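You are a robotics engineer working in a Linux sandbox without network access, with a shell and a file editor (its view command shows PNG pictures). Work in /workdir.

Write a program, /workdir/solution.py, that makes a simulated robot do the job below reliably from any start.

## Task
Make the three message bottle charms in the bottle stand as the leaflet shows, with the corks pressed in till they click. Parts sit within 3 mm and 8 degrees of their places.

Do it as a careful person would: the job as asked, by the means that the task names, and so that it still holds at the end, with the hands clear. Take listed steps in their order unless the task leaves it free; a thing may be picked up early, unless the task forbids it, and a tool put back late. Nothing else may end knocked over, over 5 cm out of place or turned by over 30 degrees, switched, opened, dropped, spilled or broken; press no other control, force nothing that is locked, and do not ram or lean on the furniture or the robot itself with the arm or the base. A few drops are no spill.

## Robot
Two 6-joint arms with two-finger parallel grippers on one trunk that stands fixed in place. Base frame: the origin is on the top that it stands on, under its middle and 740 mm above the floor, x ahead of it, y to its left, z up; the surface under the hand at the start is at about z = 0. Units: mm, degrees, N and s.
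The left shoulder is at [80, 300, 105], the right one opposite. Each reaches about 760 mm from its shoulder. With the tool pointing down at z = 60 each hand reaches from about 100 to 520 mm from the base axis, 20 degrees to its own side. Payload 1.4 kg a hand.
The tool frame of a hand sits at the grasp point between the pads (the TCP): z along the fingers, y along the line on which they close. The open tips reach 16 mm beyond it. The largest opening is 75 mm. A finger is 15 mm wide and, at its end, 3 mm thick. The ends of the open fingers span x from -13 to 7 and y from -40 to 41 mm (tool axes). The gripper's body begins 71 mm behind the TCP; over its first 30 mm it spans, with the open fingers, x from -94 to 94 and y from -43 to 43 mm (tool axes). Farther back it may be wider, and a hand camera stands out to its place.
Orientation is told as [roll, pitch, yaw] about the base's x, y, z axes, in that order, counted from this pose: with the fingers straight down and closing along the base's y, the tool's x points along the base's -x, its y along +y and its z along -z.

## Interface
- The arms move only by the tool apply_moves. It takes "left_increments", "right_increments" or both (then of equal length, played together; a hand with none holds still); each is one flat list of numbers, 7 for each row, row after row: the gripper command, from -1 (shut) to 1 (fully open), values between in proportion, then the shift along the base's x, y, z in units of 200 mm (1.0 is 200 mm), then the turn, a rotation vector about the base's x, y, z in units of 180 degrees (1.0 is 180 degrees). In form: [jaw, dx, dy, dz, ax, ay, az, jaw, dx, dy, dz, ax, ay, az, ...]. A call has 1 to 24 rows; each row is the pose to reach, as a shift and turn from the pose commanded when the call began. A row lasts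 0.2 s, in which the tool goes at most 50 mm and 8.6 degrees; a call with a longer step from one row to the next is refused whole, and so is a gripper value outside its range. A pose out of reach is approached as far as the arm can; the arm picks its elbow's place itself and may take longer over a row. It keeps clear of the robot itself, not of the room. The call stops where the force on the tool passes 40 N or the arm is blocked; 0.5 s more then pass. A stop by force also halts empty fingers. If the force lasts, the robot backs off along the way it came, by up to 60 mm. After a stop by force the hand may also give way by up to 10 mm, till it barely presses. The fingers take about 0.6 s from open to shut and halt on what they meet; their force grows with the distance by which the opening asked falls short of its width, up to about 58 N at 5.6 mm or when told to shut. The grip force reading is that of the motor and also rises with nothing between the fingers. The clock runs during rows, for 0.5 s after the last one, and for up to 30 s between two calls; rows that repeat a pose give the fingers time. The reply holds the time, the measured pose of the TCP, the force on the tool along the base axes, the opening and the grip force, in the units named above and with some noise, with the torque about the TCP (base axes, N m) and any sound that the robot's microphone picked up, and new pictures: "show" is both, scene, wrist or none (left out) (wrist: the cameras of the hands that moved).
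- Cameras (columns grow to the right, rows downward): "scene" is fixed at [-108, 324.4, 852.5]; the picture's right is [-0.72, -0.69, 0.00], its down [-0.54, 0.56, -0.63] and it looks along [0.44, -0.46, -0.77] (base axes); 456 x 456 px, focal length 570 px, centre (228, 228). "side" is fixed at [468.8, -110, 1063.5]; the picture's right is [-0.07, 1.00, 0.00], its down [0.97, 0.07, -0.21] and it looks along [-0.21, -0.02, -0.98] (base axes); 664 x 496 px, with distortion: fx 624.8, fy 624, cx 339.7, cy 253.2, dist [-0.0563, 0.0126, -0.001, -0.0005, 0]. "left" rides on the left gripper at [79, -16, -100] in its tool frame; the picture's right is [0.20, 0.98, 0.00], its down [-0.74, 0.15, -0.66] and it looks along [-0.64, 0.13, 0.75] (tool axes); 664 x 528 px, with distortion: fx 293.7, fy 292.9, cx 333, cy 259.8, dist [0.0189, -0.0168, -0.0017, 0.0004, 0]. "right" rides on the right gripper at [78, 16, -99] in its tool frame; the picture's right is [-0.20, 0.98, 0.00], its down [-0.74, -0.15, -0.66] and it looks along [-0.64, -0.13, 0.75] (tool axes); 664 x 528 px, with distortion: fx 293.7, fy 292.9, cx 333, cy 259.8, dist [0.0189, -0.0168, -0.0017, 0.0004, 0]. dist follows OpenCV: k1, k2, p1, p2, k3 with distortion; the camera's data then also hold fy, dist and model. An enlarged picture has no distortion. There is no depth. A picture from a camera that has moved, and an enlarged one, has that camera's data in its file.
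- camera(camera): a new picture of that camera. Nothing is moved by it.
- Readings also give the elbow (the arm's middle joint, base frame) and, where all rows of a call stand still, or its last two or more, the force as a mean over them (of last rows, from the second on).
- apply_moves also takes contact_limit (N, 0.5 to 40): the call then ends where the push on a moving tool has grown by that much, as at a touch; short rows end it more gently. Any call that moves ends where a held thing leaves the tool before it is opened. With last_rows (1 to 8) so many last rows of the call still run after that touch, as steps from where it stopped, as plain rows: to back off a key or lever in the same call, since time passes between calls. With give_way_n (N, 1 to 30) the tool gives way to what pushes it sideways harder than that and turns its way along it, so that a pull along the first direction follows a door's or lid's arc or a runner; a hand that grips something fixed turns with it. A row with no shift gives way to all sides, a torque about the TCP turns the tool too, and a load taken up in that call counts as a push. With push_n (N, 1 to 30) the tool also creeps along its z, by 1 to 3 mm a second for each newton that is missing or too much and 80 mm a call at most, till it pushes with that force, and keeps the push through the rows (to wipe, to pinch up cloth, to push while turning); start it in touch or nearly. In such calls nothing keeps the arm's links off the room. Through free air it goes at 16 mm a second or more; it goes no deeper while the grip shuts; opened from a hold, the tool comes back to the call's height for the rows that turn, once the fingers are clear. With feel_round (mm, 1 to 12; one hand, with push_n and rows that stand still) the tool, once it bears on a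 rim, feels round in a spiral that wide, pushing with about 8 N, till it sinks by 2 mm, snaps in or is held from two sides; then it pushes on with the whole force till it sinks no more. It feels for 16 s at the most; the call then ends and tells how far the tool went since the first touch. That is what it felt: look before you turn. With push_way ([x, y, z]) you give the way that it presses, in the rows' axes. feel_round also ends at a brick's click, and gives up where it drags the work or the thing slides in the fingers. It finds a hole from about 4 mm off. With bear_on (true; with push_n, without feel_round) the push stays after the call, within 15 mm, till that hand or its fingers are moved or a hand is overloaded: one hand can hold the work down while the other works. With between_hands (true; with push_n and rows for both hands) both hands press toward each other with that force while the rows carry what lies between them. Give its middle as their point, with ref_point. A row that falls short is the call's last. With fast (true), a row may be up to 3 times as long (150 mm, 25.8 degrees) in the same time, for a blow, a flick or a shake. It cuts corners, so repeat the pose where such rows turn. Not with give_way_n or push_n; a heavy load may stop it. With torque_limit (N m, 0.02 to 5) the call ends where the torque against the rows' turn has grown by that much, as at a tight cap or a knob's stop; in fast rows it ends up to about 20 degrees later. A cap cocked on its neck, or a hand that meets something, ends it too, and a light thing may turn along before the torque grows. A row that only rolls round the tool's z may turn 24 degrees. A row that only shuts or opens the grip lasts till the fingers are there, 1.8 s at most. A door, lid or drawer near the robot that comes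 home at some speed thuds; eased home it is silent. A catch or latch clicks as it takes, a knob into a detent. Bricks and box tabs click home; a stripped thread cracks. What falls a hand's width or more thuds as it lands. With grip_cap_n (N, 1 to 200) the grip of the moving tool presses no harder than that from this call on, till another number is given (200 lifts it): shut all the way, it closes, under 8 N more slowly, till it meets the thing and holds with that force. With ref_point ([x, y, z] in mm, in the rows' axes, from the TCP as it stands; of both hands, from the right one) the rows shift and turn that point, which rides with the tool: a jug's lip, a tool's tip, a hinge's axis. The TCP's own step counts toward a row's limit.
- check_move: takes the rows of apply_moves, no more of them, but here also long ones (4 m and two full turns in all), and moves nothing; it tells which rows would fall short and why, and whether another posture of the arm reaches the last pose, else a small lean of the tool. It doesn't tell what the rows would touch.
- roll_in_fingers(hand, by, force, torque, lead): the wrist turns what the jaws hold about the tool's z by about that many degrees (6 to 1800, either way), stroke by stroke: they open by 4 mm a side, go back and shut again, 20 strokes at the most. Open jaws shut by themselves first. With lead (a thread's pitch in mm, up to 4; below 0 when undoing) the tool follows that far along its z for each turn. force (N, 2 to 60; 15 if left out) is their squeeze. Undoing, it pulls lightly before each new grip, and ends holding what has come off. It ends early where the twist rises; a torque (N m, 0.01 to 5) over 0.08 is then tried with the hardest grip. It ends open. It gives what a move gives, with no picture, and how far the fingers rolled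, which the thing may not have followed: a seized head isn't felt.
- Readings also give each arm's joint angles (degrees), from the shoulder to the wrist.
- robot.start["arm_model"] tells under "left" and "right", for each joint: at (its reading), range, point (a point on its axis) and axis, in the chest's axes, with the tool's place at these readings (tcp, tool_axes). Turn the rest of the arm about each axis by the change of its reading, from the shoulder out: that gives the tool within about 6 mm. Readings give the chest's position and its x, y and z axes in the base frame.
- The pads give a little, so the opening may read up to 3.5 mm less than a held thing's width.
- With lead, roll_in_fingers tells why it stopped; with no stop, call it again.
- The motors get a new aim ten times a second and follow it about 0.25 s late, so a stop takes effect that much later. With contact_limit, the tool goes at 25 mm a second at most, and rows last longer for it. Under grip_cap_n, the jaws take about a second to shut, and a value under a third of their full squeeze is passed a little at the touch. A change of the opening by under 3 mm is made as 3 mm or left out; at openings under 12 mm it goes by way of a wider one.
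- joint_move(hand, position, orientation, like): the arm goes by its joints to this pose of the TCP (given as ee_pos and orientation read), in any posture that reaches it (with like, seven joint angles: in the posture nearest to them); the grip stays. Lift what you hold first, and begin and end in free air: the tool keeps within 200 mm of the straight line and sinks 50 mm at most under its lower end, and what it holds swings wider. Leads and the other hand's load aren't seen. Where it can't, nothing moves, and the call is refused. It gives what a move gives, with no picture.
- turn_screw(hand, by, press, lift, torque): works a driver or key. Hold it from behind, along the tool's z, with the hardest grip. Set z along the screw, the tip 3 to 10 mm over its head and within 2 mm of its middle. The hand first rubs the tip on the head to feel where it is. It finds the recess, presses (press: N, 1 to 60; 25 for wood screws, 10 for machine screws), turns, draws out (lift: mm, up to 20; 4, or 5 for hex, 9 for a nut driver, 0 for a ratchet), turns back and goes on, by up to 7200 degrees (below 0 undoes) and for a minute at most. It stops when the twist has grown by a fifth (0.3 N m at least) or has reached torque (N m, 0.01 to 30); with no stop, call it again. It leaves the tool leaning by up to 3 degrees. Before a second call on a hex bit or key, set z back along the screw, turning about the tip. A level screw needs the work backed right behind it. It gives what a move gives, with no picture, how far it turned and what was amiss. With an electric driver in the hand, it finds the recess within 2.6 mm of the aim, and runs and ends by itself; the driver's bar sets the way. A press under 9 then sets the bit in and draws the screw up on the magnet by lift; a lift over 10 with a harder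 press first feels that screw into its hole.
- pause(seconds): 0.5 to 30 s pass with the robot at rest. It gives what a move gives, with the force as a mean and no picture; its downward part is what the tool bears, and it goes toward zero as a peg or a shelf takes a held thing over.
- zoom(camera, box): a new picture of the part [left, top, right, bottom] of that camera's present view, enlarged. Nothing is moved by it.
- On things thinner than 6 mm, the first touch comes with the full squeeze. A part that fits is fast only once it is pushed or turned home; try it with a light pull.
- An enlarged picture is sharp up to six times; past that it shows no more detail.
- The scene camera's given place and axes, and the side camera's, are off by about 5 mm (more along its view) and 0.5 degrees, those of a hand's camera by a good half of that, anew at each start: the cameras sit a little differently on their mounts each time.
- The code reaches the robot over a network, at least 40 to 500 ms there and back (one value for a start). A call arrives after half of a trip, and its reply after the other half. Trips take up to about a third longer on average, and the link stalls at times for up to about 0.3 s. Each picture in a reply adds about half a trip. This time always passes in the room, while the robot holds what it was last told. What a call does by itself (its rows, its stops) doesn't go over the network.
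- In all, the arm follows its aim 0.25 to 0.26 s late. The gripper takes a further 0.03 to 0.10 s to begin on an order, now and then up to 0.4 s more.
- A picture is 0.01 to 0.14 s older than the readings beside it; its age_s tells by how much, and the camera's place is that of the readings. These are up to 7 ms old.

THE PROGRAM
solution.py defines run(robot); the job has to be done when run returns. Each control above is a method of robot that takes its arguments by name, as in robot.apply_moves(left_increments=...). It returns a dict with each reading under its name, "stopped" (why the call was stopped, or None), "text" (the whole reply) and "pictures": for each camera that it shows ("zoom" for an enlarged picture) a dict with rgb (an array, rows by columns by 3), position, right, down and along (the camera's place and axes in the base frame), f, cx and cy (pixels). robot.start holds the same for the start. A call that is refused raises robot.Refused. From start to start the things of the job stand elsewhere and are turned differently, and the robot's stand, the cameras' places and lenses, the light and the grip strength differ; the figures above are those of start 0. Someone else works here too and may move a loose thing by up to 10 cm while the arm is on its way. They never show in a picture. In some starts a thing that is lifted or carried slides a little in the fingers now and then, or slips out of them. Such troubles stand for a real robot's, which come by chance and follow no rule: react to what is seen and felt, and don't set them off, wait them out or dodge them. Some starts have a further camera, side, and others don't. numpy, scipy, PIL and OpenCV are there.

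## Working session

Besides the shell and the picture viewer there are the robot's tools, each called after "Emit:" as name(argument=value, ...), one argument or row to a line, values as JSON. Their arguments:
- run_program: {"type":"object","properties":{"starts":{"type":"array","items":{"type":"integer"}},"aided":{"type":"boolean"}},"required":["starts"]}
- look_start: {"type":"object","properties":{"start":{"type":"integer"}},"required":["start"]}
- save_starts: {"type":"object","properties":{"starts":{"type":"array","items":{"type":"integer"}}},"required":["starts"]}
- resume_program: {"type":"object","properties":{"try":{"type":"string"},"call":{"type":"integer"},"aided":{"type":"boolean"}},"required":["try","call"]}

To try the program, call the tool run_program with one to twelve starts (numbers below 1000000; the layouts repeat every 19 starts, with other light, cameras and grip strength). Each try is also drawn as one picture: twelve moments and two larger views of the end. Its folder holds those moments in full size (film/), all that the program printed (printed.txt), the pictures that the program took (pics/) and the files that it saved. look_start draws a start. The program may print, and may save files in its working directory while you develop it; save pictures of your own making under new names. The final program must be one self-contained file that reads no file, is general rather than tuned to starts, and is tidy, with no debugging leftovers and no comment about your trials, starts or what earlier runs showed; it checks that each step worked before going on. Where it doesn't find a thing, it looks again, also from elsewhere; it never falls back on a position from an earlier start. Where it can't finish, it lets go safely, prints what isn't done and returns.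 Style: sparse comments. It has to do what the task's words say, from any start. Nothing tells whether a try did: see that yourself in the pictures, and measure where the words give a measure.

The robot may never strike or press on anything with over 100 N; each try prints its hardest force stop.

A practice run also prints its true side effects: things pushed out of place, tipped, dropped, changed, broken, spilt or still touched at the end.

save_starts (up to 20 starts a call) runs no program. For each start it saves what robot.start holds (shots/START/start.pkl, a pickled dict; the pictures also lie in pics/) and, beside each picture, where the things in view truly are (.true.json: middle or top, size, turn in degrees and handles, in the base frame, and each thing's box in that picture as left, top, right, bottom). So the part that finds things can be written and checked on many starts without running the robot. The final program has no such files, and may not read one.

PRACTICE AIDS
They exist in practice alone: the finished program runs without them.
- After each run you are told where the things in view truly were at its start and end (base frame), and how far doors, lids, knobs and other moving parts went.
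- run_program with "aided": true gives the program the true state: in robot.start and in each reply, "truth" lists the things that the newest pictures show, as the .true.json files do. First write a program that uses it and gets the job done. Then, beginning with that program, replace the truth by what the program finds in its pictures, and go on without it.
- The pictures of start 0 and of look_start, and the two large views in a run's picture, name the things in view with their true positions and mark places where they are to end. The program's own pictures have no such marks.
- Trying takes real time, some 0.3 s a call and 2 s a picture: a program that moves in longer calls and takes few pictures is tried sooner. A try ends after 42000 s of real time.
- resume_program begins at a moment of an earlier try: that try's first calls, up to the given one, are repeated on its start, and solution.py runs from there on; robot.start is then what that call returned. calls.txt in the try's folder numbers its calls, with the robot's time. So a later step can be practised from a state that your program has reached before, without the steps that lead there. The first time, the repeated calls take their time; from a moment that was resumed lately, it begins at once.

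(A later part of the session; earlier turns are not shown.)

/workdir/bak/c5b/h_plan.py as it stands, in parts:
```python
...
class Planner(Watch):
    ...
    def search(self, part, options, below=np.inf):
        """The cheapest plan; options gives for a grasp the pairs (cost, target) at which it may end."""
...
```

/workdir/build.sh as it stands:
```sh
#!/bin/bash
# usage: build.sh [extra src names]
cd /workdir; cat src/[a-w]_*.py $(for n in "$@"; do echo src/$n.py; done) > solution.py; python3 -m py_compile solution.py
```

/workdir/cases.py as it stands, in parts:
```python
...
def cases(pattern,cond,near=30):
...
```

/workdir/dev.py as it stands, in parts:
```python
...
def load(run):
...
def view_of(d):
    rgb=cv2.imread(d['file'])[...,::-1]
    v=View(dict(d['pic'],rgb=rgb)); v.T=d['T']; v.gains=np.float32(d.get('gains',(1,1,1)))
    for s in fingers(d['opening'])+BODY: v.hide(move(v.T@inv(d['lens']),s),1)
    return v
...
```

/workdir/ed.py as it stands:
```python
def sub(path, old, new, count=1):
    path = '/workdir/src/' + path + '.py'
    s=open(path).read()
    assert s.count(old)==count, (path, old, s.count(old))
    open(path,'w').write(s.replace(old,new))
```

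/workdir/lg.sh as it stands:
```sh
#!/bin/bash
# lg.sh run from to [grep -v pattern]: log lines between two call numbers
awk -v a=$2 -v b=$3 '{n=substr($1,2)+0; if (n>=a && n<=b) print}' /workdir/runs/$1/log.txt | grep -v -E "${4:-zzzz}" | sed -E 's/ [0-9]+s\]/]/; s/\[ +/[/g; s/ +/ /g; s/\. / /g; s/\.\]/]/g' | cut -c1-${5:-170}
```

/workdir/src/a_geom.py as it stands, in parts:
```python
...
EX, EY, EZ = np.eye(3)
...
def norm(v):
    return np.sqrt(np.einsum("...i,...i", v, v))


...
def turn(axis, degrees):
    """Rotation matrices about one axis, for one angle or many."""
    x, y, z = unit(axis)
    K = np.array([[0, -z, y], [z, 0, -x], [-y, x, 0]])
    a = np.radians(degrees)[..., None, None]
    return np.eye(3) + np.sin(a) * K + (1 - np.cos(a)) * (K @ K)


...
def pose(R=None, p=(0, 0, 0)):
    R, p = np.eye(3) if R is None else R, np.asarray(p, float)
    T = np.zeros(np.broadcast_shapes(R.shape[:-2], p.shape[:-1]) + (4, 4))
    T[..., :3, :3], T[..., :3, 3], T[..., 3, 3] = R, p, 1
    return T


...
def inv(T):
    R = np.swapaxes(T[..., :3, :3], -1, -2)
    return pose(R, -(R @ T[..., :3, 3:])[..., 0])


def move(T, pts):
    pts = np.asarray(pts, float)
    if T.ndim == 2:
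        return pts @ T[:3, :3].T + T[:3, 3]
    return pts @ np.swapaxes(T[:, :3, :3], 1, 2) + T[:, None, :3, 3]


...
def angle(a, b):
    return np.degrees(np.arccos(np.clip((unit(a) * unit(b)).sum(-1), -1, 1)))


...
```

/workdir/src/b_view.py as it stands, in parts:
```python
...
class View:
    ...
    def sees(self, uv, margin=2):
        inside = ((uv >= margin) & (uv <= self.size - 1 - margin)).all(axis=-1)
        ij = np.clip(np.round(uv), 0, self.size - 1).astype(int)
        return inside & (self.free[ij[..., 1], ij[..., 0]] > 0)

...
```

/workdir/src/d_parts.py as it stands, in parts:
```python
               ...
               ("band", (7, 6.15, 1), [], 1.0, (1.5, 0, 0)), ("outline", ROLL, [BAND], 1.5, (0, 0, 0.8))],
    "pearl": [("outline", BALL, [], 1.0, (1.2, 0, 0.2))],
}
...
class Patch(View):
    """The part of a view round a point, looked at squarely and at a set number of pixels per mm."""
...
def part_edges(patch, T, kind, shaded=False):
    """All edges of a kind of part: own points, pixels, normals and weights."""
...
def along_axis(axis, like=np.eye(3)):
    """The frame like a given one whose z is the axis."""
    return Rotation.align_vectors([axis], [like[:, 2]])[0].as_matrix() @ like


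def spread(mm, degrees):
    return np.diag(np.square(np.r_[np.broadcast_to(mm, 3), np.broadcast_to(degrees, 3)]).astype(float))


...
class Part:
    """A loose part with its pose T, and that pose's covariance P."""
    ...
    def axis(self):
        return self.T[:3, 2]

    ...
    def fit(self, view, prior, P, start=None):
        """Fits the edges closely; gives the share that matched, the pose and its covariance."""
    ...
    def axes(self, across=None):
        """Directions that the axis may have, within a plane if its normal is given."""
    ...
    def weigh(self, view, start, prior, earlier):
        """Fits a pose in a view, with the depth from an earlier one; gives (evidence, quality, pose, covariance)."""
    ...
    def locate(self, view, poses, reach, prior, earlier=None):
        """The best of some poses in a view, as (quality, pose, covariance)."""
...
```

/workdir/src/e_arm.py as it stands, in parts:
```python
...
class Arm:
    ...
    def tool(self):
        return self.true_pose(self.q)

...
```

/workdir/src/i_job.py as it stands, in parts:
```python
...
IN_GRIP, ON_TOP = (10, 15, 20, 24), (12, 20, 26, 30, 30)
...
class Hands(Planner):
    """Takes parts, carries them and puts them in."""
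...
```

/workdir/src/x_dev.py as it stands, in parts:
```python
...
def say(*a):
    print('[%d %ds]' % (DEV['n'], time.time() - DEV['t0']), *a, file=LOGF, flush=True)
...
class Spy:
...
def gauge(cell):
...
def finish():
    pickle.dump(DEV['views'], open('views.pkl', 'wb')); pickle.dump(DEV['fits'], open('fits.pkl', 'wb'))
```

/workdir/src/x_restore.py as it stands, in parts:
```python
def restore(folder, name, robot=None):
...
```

```bash
cd /workdir && cat src/h_plan.py
```

```text
# ---------------------------------------------------------------- choosing grasps

# With their costs: where along its axis a part is held, and where on the pads.
ALONG = {"bottle": {19: 0, 8: 5, -3: 9, -12: 14, -20: 22}, "cork": {0: 0}, "scroll": {10: 0, 0: 14}, "pearl": {0: 0}}
PADS = {(0, 8): 0, (0, 10): 1, (0, 12): 3, (2, 12): 5, (-2, 12): 5, (0, 13.5): 8, (3, 13): 10, (-3, 13): 10}
LEANS = (0, 10, 20, 30, 36, 40, 44, 48, 52, 56, 64, 76, 90, 104, 118, 132)
SPINS = turn(EZ, np.arange(0, 360, 7.5))
HOVER = 42.0
FABRIC_GAP = 22.0  # fingers that shut nearer to the fabric may catch it
# How high a part's middle ends above the mouth that it goes into.
SEATED = {"bottle": 29.0 + STAND_FLOOR - STAND_TOP, "pearl": -48.0, "scroll": -27.0, "cork": 6.0}

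Hold = collections.namedtuple("Hold", "cost tool opening fabric")
Target = collections.namedtuple("Target", "poses costs touched final")
Plan = collections.namedtuple("Plan", "cost arm pick target")


def above(tool, by):
    """Tool poses moved as nearly upward as the gap between the fingers allows."""
    across = tool[..., :3, 1]
    return shift(by * unit(EZ - across * across[..., 2:])) @ tool


def ease(q):
    """Degrees left to a joint limit or to the stretched arm."""
    return np.minimum(slack(q), np.nan_to_num(0.6 * (q[..., 2] + 70), nan=-99.0))


@functools.lru_cache(None)
def grasps(kind):
    """Ways to hold a part: (cost, angle between its axis and the fingers, its pose in the tool's frame)."""
    return [(dear + shallow, abs(lean), inv(pose(tool_frame(0, lean), EZ * along - tool_frame(0, lean) @ (x, 0, z))))
            for lean in sorted({*LEANS, *np.negative(LEANS)}, key=abs) for along, dear in ALONG[kind].items()
            for (x, z), shallow in PADS.items() if x == 0 or lean != 0]


def end_grasps(kind):
    """Ways to pinch a lying part by its ends."""
    return [(20 + shallow, 90, pose(turn(EX, way), (x, 0, z - 2))) for way in (-90, 90) for (x, z), shallow in PADS.items()]


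def as_held(part, grasp):
    """A grasp as the pads square it up; a pearl has no axis of its own, so the tool's is taken."""
    axis = unit(grasp[:3, 2] * ((0, 1, 0) if abs(grasp[1, 2]) > 0.7 else (1, 0, 1)))
    return pose(DOWN if part.kind == "pearl" else along_axis(axis, grasp[:3, :3]), grasp[:3, 3] * (1, 0, 1))


class Planner(Watch):
    """Chooses how a part is taken and where it is put next."""

    def __init__(self, robot):
        super().__init__(robot)
        self.tried = []

    def holds(self, arm, tools, costs, openings, skip, below=np.inf):
        """Those of some tool poses that the arm reaches with room to spare, as (index, hold), cheapest first."""
        costs = costs + 0.4 * np.degrees(np.abs(np.arcsin(tools[:, 2, 1].clip(-1, 1))))
        index = np.flatnonzero((tools[:, 2, 2] < -0.3) & (np.abs(tools[:, 2, 1]) < 0.52) & (costs < below))
        tools = tools[index]
        q, hover = arm.joints_for(tools), arm.joints_for(above(tools, HOVER + 8))
        spare = np.minimum(ease(q), ease(hover) + 2)
        costs = costs[index] + 0.5 * np.maximum(15 - spare, 0) + 0.02 * np.abs(q[:, 3:] - (60, 0, 0)).sum(1)
        for tool in self.tried:
            costs = costs + 20 * ((norm(tools[:, :3, 3] - tool[:3, 3]) < 20) & ((tools[:, :3, :3] * tool[:3, :3]).sum((1, 2)) > 2.85))
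        if arm.held is not None:
            costs = costs + np.fmin(1.5 * np.abs(q - arm.joints_for(above(arm.tool, -HOVER))).max(1), 12)
        waiting = np.flatnonzero((spare > 3) & (costs < below))
        waiting, ready, size = waiting[np.argsort(costs[waiting])], [], 16
        while len(waiting) or ready:
            if ready and (not len(waiting) or ready[0][0] <= costs[waiting[0]]):
                total, k, *rest = heapq.heappop(ready)
                yield index[k], Hold(total, tools[k], *rest)
                continue
            chunk, waiting, size = waiting[:size], waiting[size:], min(2 * size, 256)
            chunk = chunk[self.room_for(arm, hover[chunk], openings[0], skip, fine=False) > 9]
            for extra, opening in enumerate(openings):
                rough = chunk[self.room_for(arm, q[chunk], opening, skip, fine=False) > 0.8]
                if len(rough):
                    room = self.room_for(arm, q[rough], opening, skip)
                    swept = np.vstack([hand_points(round(opening), False), grid([-18, 7], np.array([-0.5, 0, 0.5]) * opening, [16])])
                    fabric = self.cloth.distance(move(tools[rough], swept).reshape(-1, 3)).reshape(len(rough), -1).min(1)
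                    totals = costs[rough] + 4 * extra ** 2 + 2 * np.clip(5 - room, 0, 5) ** 1.7 + 4 * np.maximum(FABRIC_GAP - fabric, 0)
                    for n in np.flatnonzero((room > 0.8) & (totals < below)):
                        heapq.heappush(ready, (totals[n], rough[n], opening, fabric[n]))
                    chunk = np.setdiff1d(chunk, rough[room > 3.5])

    def putting(self, arm, part, grasp, target, below=np.inf):
        """The best hold in which a part reaches a target, or None."""
        openings, skip = np.minimum(part.width(grasp) + np.array([16, 8]), FULL_OPENING), [part, *target.touched]
        return next((hold for _, hold in self.holds(arm, target.poses @ inv(grasp), target.costs, openings, skip, below)), None)

    def mouth(self, kind, slot):
        """The middle of the opening that a kind of part goes into."""
        if kind == "bottle":
            return move(self.estimate.place("stand"), (HOLES[slot], 0, STAND_TOP))
        return move(self.installed["bottle", slot].T, EZ * 29)

    def in_stand(self, part, grasp, slot, measured=False):
        """The target at which a held part is let go in the stand, if this grasp allows one."""
        tips = move(inv(grasp), hand_points(round(2 * part.radius), False)[:, :3])
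        tips = tips[norm(tips[:, :2]) < 26, 2].min()
        z = {"bottle": SEATED["bottle"], "pearl": 1.2 - tips, "scroll": max(2.0 - tips, -1.0), "cork": SEATED["cork"]}[part.kind]
        fits = {"bottle": tips > -13, "pearl": True, "scroll": z < 8,
                "cork": tips > (-5.6 if measured else -3.1) and angle(grasp[:3, 2], -EZ) < 9}[part.kind]
        askew = np.abs(wrap(heading(SPINS[:, :, 0]), 180)) * (measured and part.kind == "cork")
        poses = pose(self.estimate.place("stand")[:3, :3] @ SPINS, self.mouth(part.kind, slot) + EZ * z)
        touched = [other for other in self.parts if other.home == slot]
        return Target(poses, 40 * (askew > 1) + 0.3 * askew, touched, True) if fits else None

    def free_spots(self, part, size):
        """Level places in the right arm's easy reach with so much free room, and their costs."""
        right = self.arms["right"].base[:3, 3]
        pts = [grid(np.arange(160, 480, 24), np.arange(-640, 120, 24), [0])]
        if size < 15:
            pts += [move(self.estimate.place("bottle board"), grid([-28, 28], [-50, 60], [0]))]
        pts = np.vstack(pts)
        pts = pts[np.abs(norm(pts - right) - 305) < 125]
        pts[:, 2] = self.ground(pts)
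        ring = bearing(np.arange(0, 360, 30.0))
        level = np.all([self.ground(pts + r * d) == pts[:, 2] for d in ring for r in (size / 2, size)], axis=0)
        around = np.array([pts + (size + 8) * d + EZ * 8 for d in ring] + [pts + EZ * 8])
        pts = pts[level & (self.distance(around, [part], cloth=-10.0).min(0) > 7.5)]
        crowd = np.min([norm((pts - other.place)[:, :2]) - other.reach for other in self.parts if other is not part] + [np.full(len(pts), 99)], axis=0)
        stand = box_distance(move(inv(self.estimate.place("stand")), pts), 0, 84, 30, 99)
        pits = np.min([norm((pts - mouth)[:, :2]) - radius for mouth, radius, _ in self.holes()], axis=0)
        keep = (crowd > 24) & (stand > 35) & (pits > size + 2)
        costs = (0.2 * np.maximum(50 - crowd, 0) + 0.01 * norm(pts - part.place) + 0.01 * norm(pts - self.mouth("bottle", 1))
                 + 0.08 * np.maximum(norm(pts - right) - 380, 0))
        return pts[keep], costs[keep]

    def put_aside(self, part, axis=EZ, drops=(0,)):
        """The target of all free spots for a part with its axis so, from which it may have to drop by some mm."""
        pts, costs = self.free_spots(part, 11 if axis is EZ else part.reach + 8)
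        spins = SPINS[::2] @ along_axis(axis, np.eye(3) if axis is EZ else part.T[:3, :3])
        poses = [pose(spins, (pts + EZ * (part.depth(axis) + drop))[:, None]).reshape(-1, 4, 4) for drop in drops]
        return Target(np.vstack(poses), np.concatenate([np.repeat(costs + 3 * drop, len(spins)) for drop in drops]), [], False)

    def picks(self, arm, part, choice, costs, below=np.inf):
        """For each of some grasps that has a cost and can be taken: its number and the best hold for it, cheapest first."""
        numbers, known = np.flatnonzero(np.isfinite(costs)), set()
        if len(numbers) and norm(part.place - arm.base[:3, 3]) < 720:
            tools = part.T @ pose(SPINS) @ inv(np.array([choice[k][2] for k in numbers]))[:, None]
            openings = part.width(choice[0][2]) + np.array([14, 8, 5])
            for k, hold in self.holds(arm, tools.reshape(-1, 4, 4), np.repeat(costs[numbers], len(SPINS)), openings, [part], below):
                if k // len(SPINS) not in known:
                    known.add(k // len(SPINS))
                    yield numbers[k // len(SPINS)], hold

    def direct(self, part, slot, stage, staged, below=np.inf):
        """The cheapest plan that ends in the stand or upright at the stage; staged keeps the holds found for the latter."""
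        standing, best, ends = part.kind == "pearl" or part.axis[2] > 0.98, None, []
        for cost, lean, grasp in grasps(part.kind):
            cost, ways = cost + 0.15 * lean * standing, []
            if lean <= (40 if standing and part.kind != "pearl" else 56):
                home = self.in_stand(part, as_held(part, grasp), slot)
                ways = [(cost + 0.5 * max(lean - 15, 0), home)] * (home is not None) + [(cost + 30, stage)]
            ends.append(ways)
        for arm in self.arms.values():
            left = arm.hand == "left"
            prices = [[(cost + (43 if target.final else 3) * left, target) for cost, target in ways] for ways in ends]
            least = np.array([min([cost for cost, _ in ways], default=np.inf) for ways in prices])
            for k, pick in self.picks(arm, part, grasps(part.kind), least, below):
                if pick.cost >= below:
                    break
                grasp = as_held(part, grasps(part.kind)[k][2])
                for cost, target in prices[k]:
                    cost += pick.cost - least[k]
                    if cost >= below:
                        continue
                    if target.final:
                        put = self.putting(arm, part, grasp, target, below - cost)
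                    elif (arm.hand, k) in staged:
                        put = staged[arm.hand, k]
                    else:
                        put = staged[arm.hand, k] = self.putting(arm, part, grasp, target, 45)
                    if put is not None and cost + put.cost < below:
                        below = cost + put.cost
                        best = Plan(below, arm, pick, None if target.final else target)
        return best

    def plan(self, part, slot):
        """The next move for a part: on its way to the stand, unless it first has to be cleared of the fabric."""
        best = self.route(part, slot)
        if abs(part.axis[2]) < 0.5 and (best is None or best.pick.fabric < FABRIC_GAP - 4):
            return self.clearing(part, -np.inf if best is None else best.pick.fabric + 4) or best
        return best

    def route(self, part, slot):
        """Straight into the stand if that is easy, else upright to a free spot, else laid down with a better heading."""
        stage, staged = self.put_aside(part), {}
        best = self.direct(part, slot, stage, staged)
        if part.kind == "pearl" or part.axis[2] > 0.98 or (best is not None and best.cost < 75):
            return best
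        spare = None
        for choice in (grasps(part.kind), end_grasps(part.kind)):
            below = np.inf if best is None else best.cost - 15
            for there, relay in self.relays(part, choice, below):
                here, part.T = part.T, there
                after = self.direct(part, slot, stage, staged, min(below - relay.cost, 75))
                part.T, spare = here, spare or relay
                if after is not None:
                    return relay._replace(cost=relay.cost + after.cost)
        return best or spare

    def easy_picks(self, part, choice, below):
        """The cheapest ways to take a lying part with either arm, as (hold, arm, grasp)."""
        costs = np.array([cost + 0.1 * abs(90 - lean) for cost, lean, _ in choice])
        picks = [(pick, arm, choice[k][2]) for arm in self.arms.values()
                 for k, pick in itertools.islice(self.picks(arm, part, choice, costs, below), 12)]
        return sorted(picks, key=lambda row: row[0].cost)

    def relays(self, part, choice, below):
        """Poses in which a lying part can be laid down again, each with the plan for that."""
        picks = self.easy_picks(part, choice, min(below, 130))
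        for there in self.lying_places(part) if picks else ():
            target = Target(there @ pose(SPINS), np.zeros(len(SPINS)), [], False)
            for pick, arm, grasp in picks:
                put = self.putting(arm, part, grasp, target, min(below - pick.cost, 30))
                if put is not None:
                    yield there, Plan(pick.cost + put.cost, arm, pick, target)
                    break

    def clearing(self, part, fabric):
        """A plan that only moves a part to a better place close by, with the fingers farther than this from the fabric."""
        for pick, arm, _ in self.easy_picks(part, grasps(part.kind), np.inf):
            if pick.fabric > fabric:
                grasp = inv(pick.tool) @ part.T
                target = self.close_by(part, grasp, 120)
                if self.putting(arm, part, grasp, target) is not None:
                    return Plan(pick.cost, arm, pick, target)
        return None

    def close_by(self, part, grasp, most):
        """The target of free places to which the fingers go at most so far; best are those off the fabric and toward the right arm."""
        along, right = move(inv(grasp), EZ * 12)[2], self.arms["right"].base[:3, 3]
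        pivot, steps = move(part.T, EZ * along), grid(*[np.arange(-most, most + 1, 12.0)] * 2, [0])
        pts = pivot + steps[norm(steps) <= most]
        pts[:, 2] = self.ground(pts) + part.radius
        poses = pose(SPINS[::2] @ along_axis(EX, part.T[:3, :3]), pts[:, None]).reshape(-1, 4, 4) @ shift(-along * EZ)
        spine = move(poses, np.outer(np.linspace(-1, 1, 5), EZ * (part.reach - part.radius)))
        room = self.distance(spine + 12 * EZ, [part], cloth=99.0).min(1) - part.radius
        level = np.all([np.isclose(self.ground(spine + (part.radius + 4) * d), spine[..., 2] - part.radius) for d in bearing(np.arange(0, 360, 45.0))], axis=(0, 2))
        fabric = np.maximum(50 - self.cloth.distance(spine.reshape(-1, 3)), 0).reshape(-1, 5)
        away = poses[:, :3, 3] - right
        costs = (fabric.mean(1) + fabric[:, 0 if along > 0 else -1] + 2 * np.maximum(11 - room, 0)
                 + 0.1 * np.maximum(norm(away) - 380, 0) + 0.15 * np.abs(wrap(heading(poses[:, :3, 2]) - heading(away), 180)))
        keep = level & (room > 5)
        return Target(poses[keep], costs[keep], [], False)

    def lying_places(self, part):
        """Poses in which a part may be laid down to be stood up from there."""
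        pts, costs = self.free_spots(part, part.reach + 8)
        chosen = []
        for point in pts[np.argsort(costs + 0.05 * np.abs(pts[:, 1] + 60) - 0.5 * pts[:, 2])]:
            if len(chosen) < 5 and all(norm(point - other) > 45 for other in chosen):
                chosen.append(point)
        for yaw in (0, 45, -45, 90, -90, 135, -135, 180):
            for point in chosen:
                axis = bearing(heading(self.arms["right"].base[:3, 3] - point) + yaw)
                yield pose(along_axis(axis), point + EZ * part.depth(axis))
```

```bash
cd /workdir && python3 - <<'E'
from ed import sub
sub('d_parts', '''        return (0.08 < rise < 0.99) * (0.04 + 0.12 * rise * (self.kind == "bottle"))''',
'''        if self.kind == "bottle":
            return (0.08 < rise < 0.998) * (0.04 + 0.12 * rise)
        return (0.08 < rise < 0.99) * 0.04''')
sub('d_parts', '''        return max(fits, key=lambda fit: fit[0])[1:]
''', '''        if self.kind == "bottle" and 0.88 < T[2, 2] < 0.9995:
            upright = pose(along_axis(EZ, T[:3, :3]), move(T, EZ * 29) - EZ * 29)
            fits.append(self.weigh(view, upright, spread(5, 0.7), earlier))
        return max(fits, key=lambda fit: fit[0])[1:]
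''')
E
cat > t51.py <<'E'
from cases import *
rows=[]
for run,i,f,d,V,t in cases('01[7-9]* 02*',lambda f:f['kind']=='bottle' and f['tag'] in('seen',),15):
    a=angle(f['T'][:3,2],EZ)
    if t['tilt']<30 and 1.5<a<30:
        v=view_of(d); part=Part('bottle',None,f['T']); axes=part.axes(); axes = axes[(np.abs(axes @ part.axis) > 0.92) | (axes[:, 2] == 1)]
        poses = [part.T] + [pose(along_axis(axis, part.T[:3, :3]), part.place) for axis in axes]
        q,T,P=part.locate(v,poses,9,spread(5,8))
        print(run,i,'%.1f -> %.1f'%(a,angle(T[:3,2],EZ)),t['tilt'],f['text'],'q%.2f'%q,(T[:3,3]-t['at']).round(1))
E
python3 t51.py
```

```text
019_start20 14 2.4 -> 1.7 0 q1.01 c0.00 m0.000 k1.0 q1.00 [0.8 0.3 0.8]
019_start24 43 3.7 -> 0.3 0 q0.80 c0.53 m0.009 k1.0 q0.81 [0.4 0.4 0.1]
020_start51 31 4.1 -> 0.4 10 q0.97 c0.02 m0.049 k1.0 q0.91 [-4.7  0.6  0.5]
020_start51 32 5.8 -> 0.9 10 q0.78 c0.07 m0.017 k1.0 q0.66 [-4.9  1.5  2.2]
027_start64 29 14.3 -> 0.5 0 q0.60 c0.29 m0.016 k1.0 q0.91 [-3.3  0.1  5.4]
027_start68 29 6.9 -> 0.4 0 q0.74 c0.23 m0.016 k1.0 q0.87 [-2.5 -0.3  4.8]
028_start68 0 6.5 -> 0.4 0 q0.73 c0.24 m0.014 k1.0 q0.88 [-2.6 -0.3  5. ]
```

```bash
cd /workdir && cat > t52.py <<'E'
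import re,glob,numpy as np
for f in sorted(glob.glob('runs/02[0-7]*/log.txt')):
    L=open(f).read().split('\n')
    for a,b in zip(L,L[1:]):
        m=re.search(r'seated.*err \[(.*?)\] tilt (\S+)',b)
        if m:
            e=np.array(m[1].split(),float)
            if abs(e[2])>2 and np.linalg.norm(e)<25: print(f[5:16],re.sub(r' +',' ',a)[:135],'->',e)
E
python3 t52.py | cut -c1-200 | head -70; python3 - <<'E'
import json,glob,collections
c=collections.Counter()
for f in glob.glob('/workdir/shots/*/pics/*scene*.true.json'):
    T=json.load(open(f)); T=T.get('things',T) if isinstance(T,dict) else T
    for t in T:
        if t['name']=='charm bottle': c[tuple(t['size'])]+=1
print(c)
E
```

```text
020_start40 [32 64s] seen f4 purple scroll [ 413.1 -478.3 28.6] [-0.01 0. 1. ] q0.69 c1.00 m0.026 k0.0 err [-3.2 1. 5.6] tilt 0/0 -> [-6.5  2.1 10. ]
020_start40 [48 102s] seen f16 bottle [396.3 143.2 50.9] [-0.01 -0.02 1. ] q0.77 c0.63 m0.019 k0.7 err [ -7. -20. 13.9] tilt 1/0 -> [ -6.2 -17.6  12. ]
020_start40 [237 363s] PEER 0 v92 slant 1 ['bottle'] -> [ 0.1 -0.4 -3.3]
020_start40 [270 396s] PEER 1 v102 slant 0 ['bottle'] -> [ 0.3 -0.8 -3.3]
020_start40 [301 427s] PEER 2 v114 slant 0 ['bottle'] -> [-1.   0.4 -3.3]
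020_start42 [33 61s] seen f4 purple scroll [ 400.7 -510.2 29.3] [-0.02 0.01 1. ] q0.69 c1.00 m0.027 k0.0 err [-3.6 1.7 6.3] tilt 1/0 -> [-6.4  3.  10. ]
020_start42 [210 323s] PEER 0 v86 slant 0 ['bottle'] -> [ 0.5  0.8 -3.3]
020_start42 [240 356s] PEER 1 v96 slant 0 ['bottle'] -> [-1.  -0.9 -3.3]
020_start42 [269 385s] PEER 2 v106 slant 0 ['bottle'] -> [-0.8 -1.  -3.3]
020_start46 [29 61s] seen f2 red scroll [ 436.8 -366.7 33.2] [0.01 0. 1. ] q0.71 c1.00 m0.158 k0.0 err [-8.1 -2. 10.2] tilt 1/0 -> [-7.9 -2.  10. ]
020_start46 [32 65s] seen f5 purple scroll [ 411.6 -478.5 28.6] [-0.01 0. 1. ] q0.69 c1.00 m0.031 k0.0 err [-3.6 1. 5.6] tilt 1/0 -> [-7.   2.1 10. ]
020_start46 [329 508s] PEER 0 v119 slant 0 ['bottle'] -> [-0.5 -1.  -3.3]
020_start46 [358 540s] PEER 1 v129 slant 0 ['bottle'] -> [-0.5 -0.6 -3.3]
020_start46 [387 573s] PEER 2 v139 slant 0 ['bottle'] -> [ 0.4 -0.4 -3.3]
020_start51 [48 105s] seen f16 cork [209.1 138.4 8.7] [ 0.64 -0.77 -0.05] q0.94 c0.88 m0.059 k1.0 err [ 1.9 12.3 -9.3] tilt 93/90 -> [ 1.6 11.1 -8.3]
020_start51 [101 203s] seen f31 bottle [ 207.6 -188.7 47. ] [-0.05 -0.05 1. ] q0.97 c0.02 m0.049 k1.0 err [-3.9 1.4 3. ] tilt 4/10 -> [-6.1 -0.3  7.1]
020_start51 [272 653s] seen f57 bottle [ 305.3 -184.1 4.6] [ 0.46 -0.84 -0.27] q0.61 c0.59 m0.027 k-0.1 err [-0.5 1.9 -5.4] tilt 106/90 -> [-0.5  1.9 -5.4]
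020_start51 [280 669s] follow f62 bottle [ 304. -180.9 5.5] [ 0.47 -0.84 -0.27] err [-1.8 5. -4.5] tilt 106/90 -> [-1.8  5.  -4.5]
020_start51 [409 943s] PEER 0 v157 slant 0 ['bottle'] -> [-0.1  0.5 -3.3]
020_start51 [438 978s] PEER 1 v167 slant 0 ['bottle'] -> [-0.2 -0.9 -3.3]
020_start51 [467 1016s] PEER 2 v177 slant 0 ['bottle'] -> [ 1.4  0.5 -3.3]
020_start52 [55 134s] seen f20 bottle [353.1 133.6 9.1] [0.05 0.99 0.13] q0.50 c0.77 m0.023 k0.4 err [ 2.5 -0.7 -0.9] tilt 82/90 -> [ 0.3 -0.6  3.2]
020_start52 [314 536s] PEER 0 v114 slant 0 ['bottle'] -> [-0.4 -0.2 -3.3]
020_start52 [343 571s] PEER 1 v124 slant 0 ['bottle'] -> [ 0.5  0.8 -3.3]
020_start52 [374 610s] PEER 2 v134 slant 0 ['bottle'] -> [-0.5 -1.1 -3.3]
020_start53 [30 58s] seen f4 purple scroll [ 414.4 -475.2 29.2] [-0.03 0. 1. ] q0.67 c1.00 m0.025 k0.0 err [-4.1 0.7 6.2] tilt 2/0 -> [-7.   1.6 10. ]
020_start53 [252 386s] PEER 0 v98 slant 0 ['bottle'] -> [ 0.6 -0.4 -3.3]
020_start53 [283 417s] PEER 1 v108 slant 0 ['bottle'] -> [-0.9  0.2 -3.3]
020_start53 [312 447s] PEER 2 v118 slant 0 ['bottle'] -> [ 0.9  0.7 -3.3]
027_start63 [30 85s] seen f2 green scroll [ 339.3 -480.1 28.7] [ 0.01 -0. 1. ] q0.79 c1.00 m0.086 k0.0 err [-2.6 1.6 5.7] tilt 0/0 -> [-5.4  3.6 10. ]
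027_start63 [34 98s] seen f6 purple scroll [ 310.7 -492.2 28.3] [-0.01 0.01 1. ] q0.69 c1.00 m0.029 k0.0 err [-2.2 2.4 5.3] tilt 1/0 -> [-4.7  4.9 10. ]
027_start63 [175 368s] PEER 0 v71 slant 0 ['bottle'] -> [ 0.2 -0.8 -3.3]
027_start63 [209 410s] PEER 1 v82 slant 0 ['bottle'] -> [ 0.6  1.6 -3.3]
027_start63 [244 461s] PEER 2 v96 slant 0 ['bottle'] -> [ 0.8  0.4 -3.3]
027_start64 [33 83s] seen f3 purple scroll [ 410.9 -481.3 28.8] [-0.02 0. 1. ] q0.66 c1.00 m0.027 k0.0 err [-3.3 0.7 5.8] tilt 1/0 -> [-6.7  1.8 10. ]
027_start64 [53 174s] seen f19 bottle [396.4 164.2 44.5] [-0.01 -0.02 1. ] q0.77 c0.63 m0.017 k0.3 err [ -4. -10.3 7.5] tilt 1/0 -> [ -6.8 -17.7  11.9]
027_start64 [292 555s] PEER 0 v114 slant 0 ['bottle'] -> [ 0.8 -0.6 -3.3]
027_start64 [325 596s] PEER 1 v124 slant 0 ['bottle'] -> [-0.2 -0.6 -3.3]
027_start64 [354 634s] PEER 2 v134 slant 1 ['bottle'] -> [-0.7 -0.6 -3.3]
027_start67 [52 204s] seen f20 bottle [457.7 -63.1 20.5] [ 0.95 -0. -0.31] q0.48 c0.91 m0.010 k1.0 err [-6.1 -7.5 10.5] tilt 108/90 -> [-4.  -5.8  8.4]
027_start67 [104 337s] seen f36 bottle [444.2 -85.4 24.7] [ 0.9 -0.15 0.41] q0.68 c0.77 m0.014 k1.0 err [-2.3 -1.1 2.7] tilt 66/62 -> [-3.6 -2.6  5.7]
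027_start67 [108 348s] follow f37 bottle [442.4 -82.5 25.2] [ 0.9 -0.15 0.42] err [-4.1 1.8 3.2] tilt 65/62 -> [-6.   2.3  5.3]
027_start67 [112 357s] seen f38 bottle [460.5 -54.4 13.5] [ 0.98 -0.19 0.05] q0.59 c0.71 m0.008 k1.0 err [-3.4 1.2 3.5] tilt 87/90 -> [-3.7  1.3  4.5]
027_start67 [116 368s] follow f39 bottle [461.9 -50.9 13.4] [ 0.99 -0.17 0.01] err [-2. 4.7 3.4] tilt 90/90 -> [-2.1  4.8  3.7]
027_start67 [168 450s] seen f46 bottle [443.4 -86.2 25. ] [ 0.9 -0.15 0.4 ] q0.73 c0.84 m0.015 k1.0 err [-3.1 -1.5 3. ] tilt 66/62 -> [-4.1 -2.7  5.6]
027_start67 [192 492s] seen f50 bottle [ 347.9 -267.3 15.9] [ 0.89 -0.45 0.04] q0.59 c0.67 m0.009 k1.0 err [-4.5 3.9 5.9] tilt 88/90 -> [-4.8  4.2  6.9]
027_start67 [196 500s] follow f51 bottle [ 348.8 -267.5 16.6] [ 0.89 -0.45 0. ] err [-3.5 3.7 6.6] tilt 90/90 -> [-3.5  3.7  6.6]
027_start67 [213 524s] follow f53 bottle [ 352.3 -305.4 14.4] [ 0.89 -0.45 0.03] err [-2.5 1.8 4.4] tilt 88/90 -> [-2.3  1.8  4.5]
027_start67 [293 650s] PEER 0 v116 slant 1 ['bottle'] -> [-0.6 -0.  -3.3]
027_start67 [322 690s] PEER 1 v126 slant 1 ['bottle'] -> [ 0.2 -0.4 -3.3]
027_start67 [353 729s] PEER 2 v136 slant 0 ['bottle'] -> [-0.9 -0.7 -3.3]
027_start68 [50 173s] seen f16 bottle [367.7 79.6 37.8] [-0.01 -0.02 1. ] q0.73 c0.36 m0.011 k0.1 err [ -5.2 -12.8 8.8] tilt 2/0 -> [ -4.9 -12.1   8. ]
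027_start68 [261 579s] PEER 0 v98 slant 0 ['bottle'] -> [-0.5  1.2 -3.3]
027_start68 [292 627s] PEER 1 v108 slant 0 ['bottle'] -> [ 1.7  0.  -3.3]
027_start68 [358 739s] PEER 2 v130 slant 0 ['bottle'] -> [ 1.1 -0.3 -3.3]
027_start69 [29 73s] seen f2 red scroll [ 422.3 -476.2 29.3] [ 0.01 -0. 1. ] q0.64 c0.92 m0.229 k0.0 err [-4.9 0.8 6.3] tilt 0/0 -> [-7.9  1.6 10. ]
027_start69 [31 76s] seen f4 purple scroll [ 394.4 -472.3 31.3] [-0.01 -0. 1. ] q0.67 c1.00 m0.026 k0.0 err [-5.8 1.5 8.3] tilt 1/0 -> [-7.1  1.9 10. ]
027_start69 [214 476s] PEER 0 v82 slant 0 ['bottle'] -> [ 0.4 -0.5 -3.3]
027_start69 [247 520s] PEER 1 v92 slant 0 ['bottle'] -> [ 1.   0.1 -3.3]
027_start69 [276 562s] PEER 2 v102 slant 0 ['bottle'] -> [-0.2 -0.4 -3.3]
027_start70 [272 681s] PEER 0 v102 slant 0 ['bottle'] -> [ 0.6 -0.8 -3.3]
027_start70 [301 728s] PEER 1 v112 slant 0 ['bottle'] -> [-0.6 -0.5 -3.3]
027_start70 [330 769s] PEER 2 v122 slant 8 ['bottle'] -> [-0.6  0.4 -3.3]
027_start71 [306 729s] PEER 0 v118 slant 0 ['bottle'] -> [ 0.9  0.8 -3.3]
027_start71 [337 773s] PEER 1 v128 slant 0 ['bottle'] -> [ 0.1  1.2 -3.3]
027_start71 [366 815s] PEER 2 v138 slant 0 ['bottle'] -> [ 0.4 -0.  -3.3]
027_start73 [31 76s] seen f3 purple scroll [ 400. -449. 30.] [-0.02 -0. 1. ] q0.67 c1.00 m0.027 k0.0 err [-4.9 0.5 7. ] tilt 1/0 -> [-7.1  1.  10. ]
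027_start73 [207 435s] PEER 0 v85 slant 0 ['bottle'] -> [-0.3 -0.7 -3.3]
027_start73 [237 472s] PEER 1 v95 slant 1 ['bottle'] -> [-0.4 -0.  -3.3]
027_start73 [266 509s] PEER 2 v105 slant 0 ['bottle'] -> [-0.1 -2.  -3.3]
Counter({(20.0, 20.0, 58.0): 57})
```

```bash
cd /workdir && python3 - <<'E'
from ed import sub
sub('g_sight', '''        if abs(part.axis[2]) > 0.993:
''', '''        upright, lying = abs(part.axis[2]) > 0.993, abs(part.axis[2]) < 0.09 and np.ptp(ends) < 1
        if upright:
''')
sub('g_sight', '''        elif abs(part.axis[2]) < 0.09 and np.ptp(ends) < 1:
''', '''        elif lying:
''')
sub('g_sight', '''        if -1.5 - 3 * math.sqrt(part.P[2, 2]) < error < 1.5 + 5 * math.sqrt(part.P[2, 2]):
''', '''        afloat = 6.0 if part.kind == "bottle" and (upright or lying) else 1.5
        if -afloat - 3 * math.sqrt(part.P[2, 2]) < error < 1.5 + 5 * math.sqrt(part.P[2, 2]):
''')
sub('h_plan', '''            cost, ways = cost + 0.15 * lean * standing, []
''', '''            end_on = part.kind == "bottle" and angle(grasp[:3, 2], self.arms["right"].mount[:3, 3] - grasp[:3, 3]) < 15
            cost, ways = cost + 0.15 * lean * standing + 8 * end_on, []
''')
E
sed -n '/^def angle/,/^$/p' src/a_geom.py; ./lg.sh 027_start68 320 345 'xxx' 190
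```

```text
def angle(a, b):
    return np.degrees(np.arccos(np.clip((unit(a) * unit(b)).sum(-1), -1, 1)))

[320] line right left [-0.17 0.27 -0.23] 0.45 F [-1.4 1.5 0 ] w 11.7
[321] line right left [0.48 0.16 0.28] 0.45 F [0.5 0.3 0.1] w 11.7
[322] jaw 29.0 {} 28.5 0.1
[324] look v119 right [-33 7 19 59 3 -4] ['sc'] inno [0.54 0.14]
[325] follow f63 teal pearl [280.3 -448.1 15.2] [-0 0.01 1 ] err [-0.5 -0.4 0.2] tilt 0/10
[325] seated [280.5 -448.2 14.9] err [-0.4 -0.5 -0.1] tilt 0/10
[325] BEGIN install pearl 2 clock 565.8
[327] look v121 right [-82 18 25 72 -32 61] ['bo', 'sc', 'st'] inno [0.82 0.27]
[328] seen f64 teal pearl [280.4 -448.2 14.8] [-0.02 -0.01 1 ] q0.93 c0.97 m0.020 k-0.2 err [-0.3 -0.4 -0.2] tilt 1/10
[328] seated [280.3 -448.3 14.9] err [-0.3 -0.5 -0.1] tilt 0/10
[328] PLAN teal pearl [280 -448 15] [-0 0 1] right home cost 10 at [-0 -0 13.5] lean 0 open 27.0 fab 550 4s
[329] jaw 27.0 {} 28.5 0.0
[331] look v123 right [-35 8 17 60 3 2] ['sc'] inno [0.92 0.21]
[332] follow f65 teal pearl [280.2 -448.3 14.9] [0 -0 1] err [-0.4 -0.5 -0.1] tilt 0/10
[332] seated [280.2 -448.3 14.9] err [-0.5 -0.5 -0.1] tilt 0/10
[333] line right left [0 0.23 1 ] 0.50 F [-0.1 -0.9 0.4] w 28.5
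[334] line right left [-0.02 0.03 1.49] 0.56 F [0.2 -0.8 0.8] w 28.5
[335] line right left [-0.02 0.12 0.14] 0.50 F [0 0.1 -0.4] w 28.5
[336] line right left [0.38 -0.32 0.35] 0.49 F [-0.3 -1.3 0 ] w 28.5
[337] jaw 0 {'grip_cap_n': 14} 11.7 20.0
[340] look v125 right [-18 -7 19 73 3 18] ['sc', 'st'] inno [0.47 0.05]
[341] gauge f66 teal pearl [259.3 -351.7 117 ] [-0.01 0 1 ] q0.71 at [1.1 -0.2 13 ] ax [-0 0 -1] err [0.1 0.2 0 ] tilt 0/10
[341] follow f67 bottle [258.3 -350.8 41.2] [0 -0 1] err [0.1 0.1 0.2] tilt 0/0
[341] seated [258.4 -350.9 41 ] err [0.2 -0 0 ] tilt 0/0
[342] line right left [0.02 -0.27 1.07] 0.41 F [0.5 0.1 0.7] w 11.7
[343] line right left [0.43 -0.27 1.01] 0.56 F [-0.2 0.3 0.5] w 11.7
[344] look v127 right [-18 -7 26 67 3 18] ['sc', 'st'] inno [0.21 0.04]
[345] gauge f68 teal pearl [259 -351.1 88.3] [-0.01 0 1 ] q0.71 at [1 -0.2 12.9] ax [-0 0 -1] err [0.8 -0.3 0.3] tilt 0/9
[345] follow f69 bottle [258.1 -350.8 41.2] [0.01 -0.01 1 ] err [-0.1 0.1 0.2] tilt 1/0
[345] seated [258.3 -351.2 41 ] err [0.1 -0.3 0 ] tilt 0/0
```

```bash
cd /workdir && ./lg.sh 027_start68 304 319 'xxx' 190; cat vs.py
```

```text
[304] line right left [0.37 -0.34 -0.49] 0.39 F [-0.1 -0.6 1 ] w 28.5
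[305] jaw 0 {'grip_cap_n': 14} 11.7 20.2
[308] look v113 right [-14 -7 19 74 2 -1] ['sc', 'st'] inno [0.94 0.15]
[309] gauge f60 teal pearl [259.4 -351.1 118.2] [0 -0.01 1 ] q0.64 at [-3.8 -0.1 10.7] ax [-0 0 -1] err [0 0.7 0.2] tilt 0/10
[309] follow f61 bottle [258.3 -350.9 41.3] [0.01 -0 1 ] err [-0 -0 0.3] tilt 0/0
[309] seated [258.6 -351 41 ] err [0.2 -0.2 0 ] tilt 0/0
[310] line right left [-0 0.5 0.75] 0.33 F [1.7 -1.1 1 ] w 11.7
[311] line right left [0.05 0.51 0.92] 0.36 F [0.2 -0.1 0.2] w 11.7
[312] look v115 right [-14 -7 26 67 2 -1] ['sc', 'st'] inno [0.22 0.04]
[313] TROUBLE install pearl 2 the teal pearl does not show in the fingers
[316] look v117 right [-34 7 19 60 3 -5] ['sc'] inno [0.52 0.13]
[317] gauge f62 teal pearl [280.1 -447.8 58 ] [-0 0 1] q0.67 at [-3.7 -0.1 10.8] ax [0 0 -1] err [0.3 -0 -0 ] tilt 0/10
[318] line right left [0.42 -0.23 1.89] 0.53 F [0.4 0.2 0.9] w 11.7
[319] line right left [0.65 -0.33 0.42] 0.53 F [-0.1 0.6 0.3] w 11.7
# vs.py run cols scale view... -> v/a.png
from dev import *
V=load(sys.argv[1]); ims=[]
for k in map(int,sys.argv[4:]):
    im=cv2.imread(V[k]['file']); s=float(sys.argv[3])*664/im.shape[1]
    ims.append(label(cv2.resize(im,None,fx=s,fy=s,interpolation=cv2.INTER_AREA),f"v{k} n{V[k]['n']} {V[k]['hand']}"))
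mont(ims,int(sys.argv[2]),'v/a.png')
```

```bash
cd /workdir && python3 vs.py 027_start68 2 1.0 114 116
```

```text
(no output)
```

View /workdir/v/a.png

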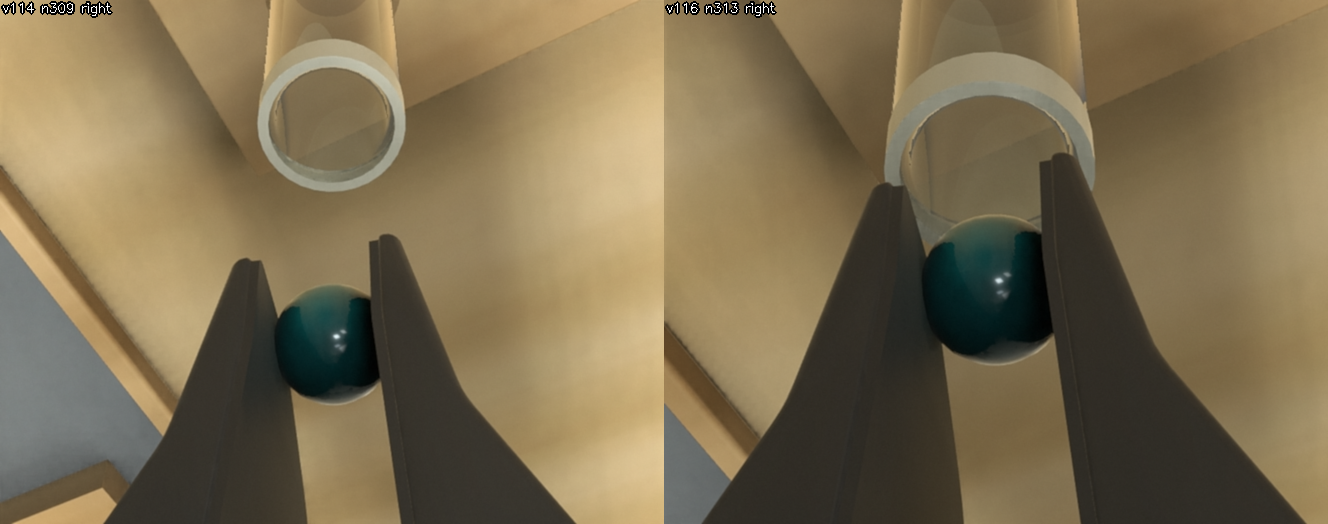

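```bash
cd /workdir && cat > t53.py <<'E'
from dev import *
cell=restore('runs/019_start32','t199'); V=load('027_start68')
for k in (114,116,118):
    d=V[k]; v=view_of(d); tool=v.T@inv(d['lens'])
    class A: pass
    arm=A(); arm.lens=d['lens']; arm.grasp=arm.taken=V[116]['grasp']; arm.held=Part('pearl','teal',tool@arm.grasp)
    p=Patch(v,arm.held.place,16,7.0); own,uv,n,w=part_edges(p,arm.held.T,'pearl',True); line=uv[:,None]+n[:,None]*np.linspace(-2.1,2.1,15)[:,None]*7
    print(k,len(uv),p.sees(line).all(1).sum(),end=' ')
    try: print(cell.gauge(arm,v),arm.grasp[:3,3])
    except Trouble as e: print(e)
E
python3 t53.py; python3 tg.py pearl; sed -i 's/"pearl": \[("outline", BALL, \[\], 1.0,/"pearl": [("outline", BALL, [], 0.6,/' src/d_parts.py; python3 t53.py; python3 tg.py pearl
```

```text
114 40 12 0.6487019552928157 [-3.88 -0.14 10.79]
116 40 12 0.6450125834091871 [-3.96 -0.15 10.75]
118 40 12 0.6726120319109474 [-3.75 -0.11 10.88]
156 median [ 0.68  0.    0.   35.77  0.71] 90% [ 1.24  0.    0.   36.73  0.74]
114 68 20 0.6473765977362067 [-3.88 -0.19 10.78]
116 68 20 0.6484584879096995 [-3.96 -0.24 10.74]
118 68 20 0.6564681464422621 [-3.74 -0.13 10.88]
156 median [ 0.65  0.    0.   35.77  0.71] 90% [ 1.24  0.    0.01 36.73  0.73]
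```

```bash
cd /workdir && cp -r src bak/c9a && cat > src/x_inj.py <<'E'

_run = run
def run(robot):
    global IN_GRIP
    mode = int(abs(robot.start['right_ee_pos'][1]) * 10) % 3
    print('mode', mode)
    if mode == 1: IN_GRIP = (5,)
    if mode == 2:
        _measure = Hands.measure
        def measure(self, arm, slot=None):
            _measure(self, arm, slot)
            if arm.held.kind == 'cork' and slot is not None: arm.grasp = arm.grasp @ pose(turn(EZ, (15, -35, 70)[slot]))
        Hands.measure = measure
    try: _run(Spy(robot))
    finally: say('END'); finish()
E
./build.sh x_dev x_inj
```

```text
(no output)
```

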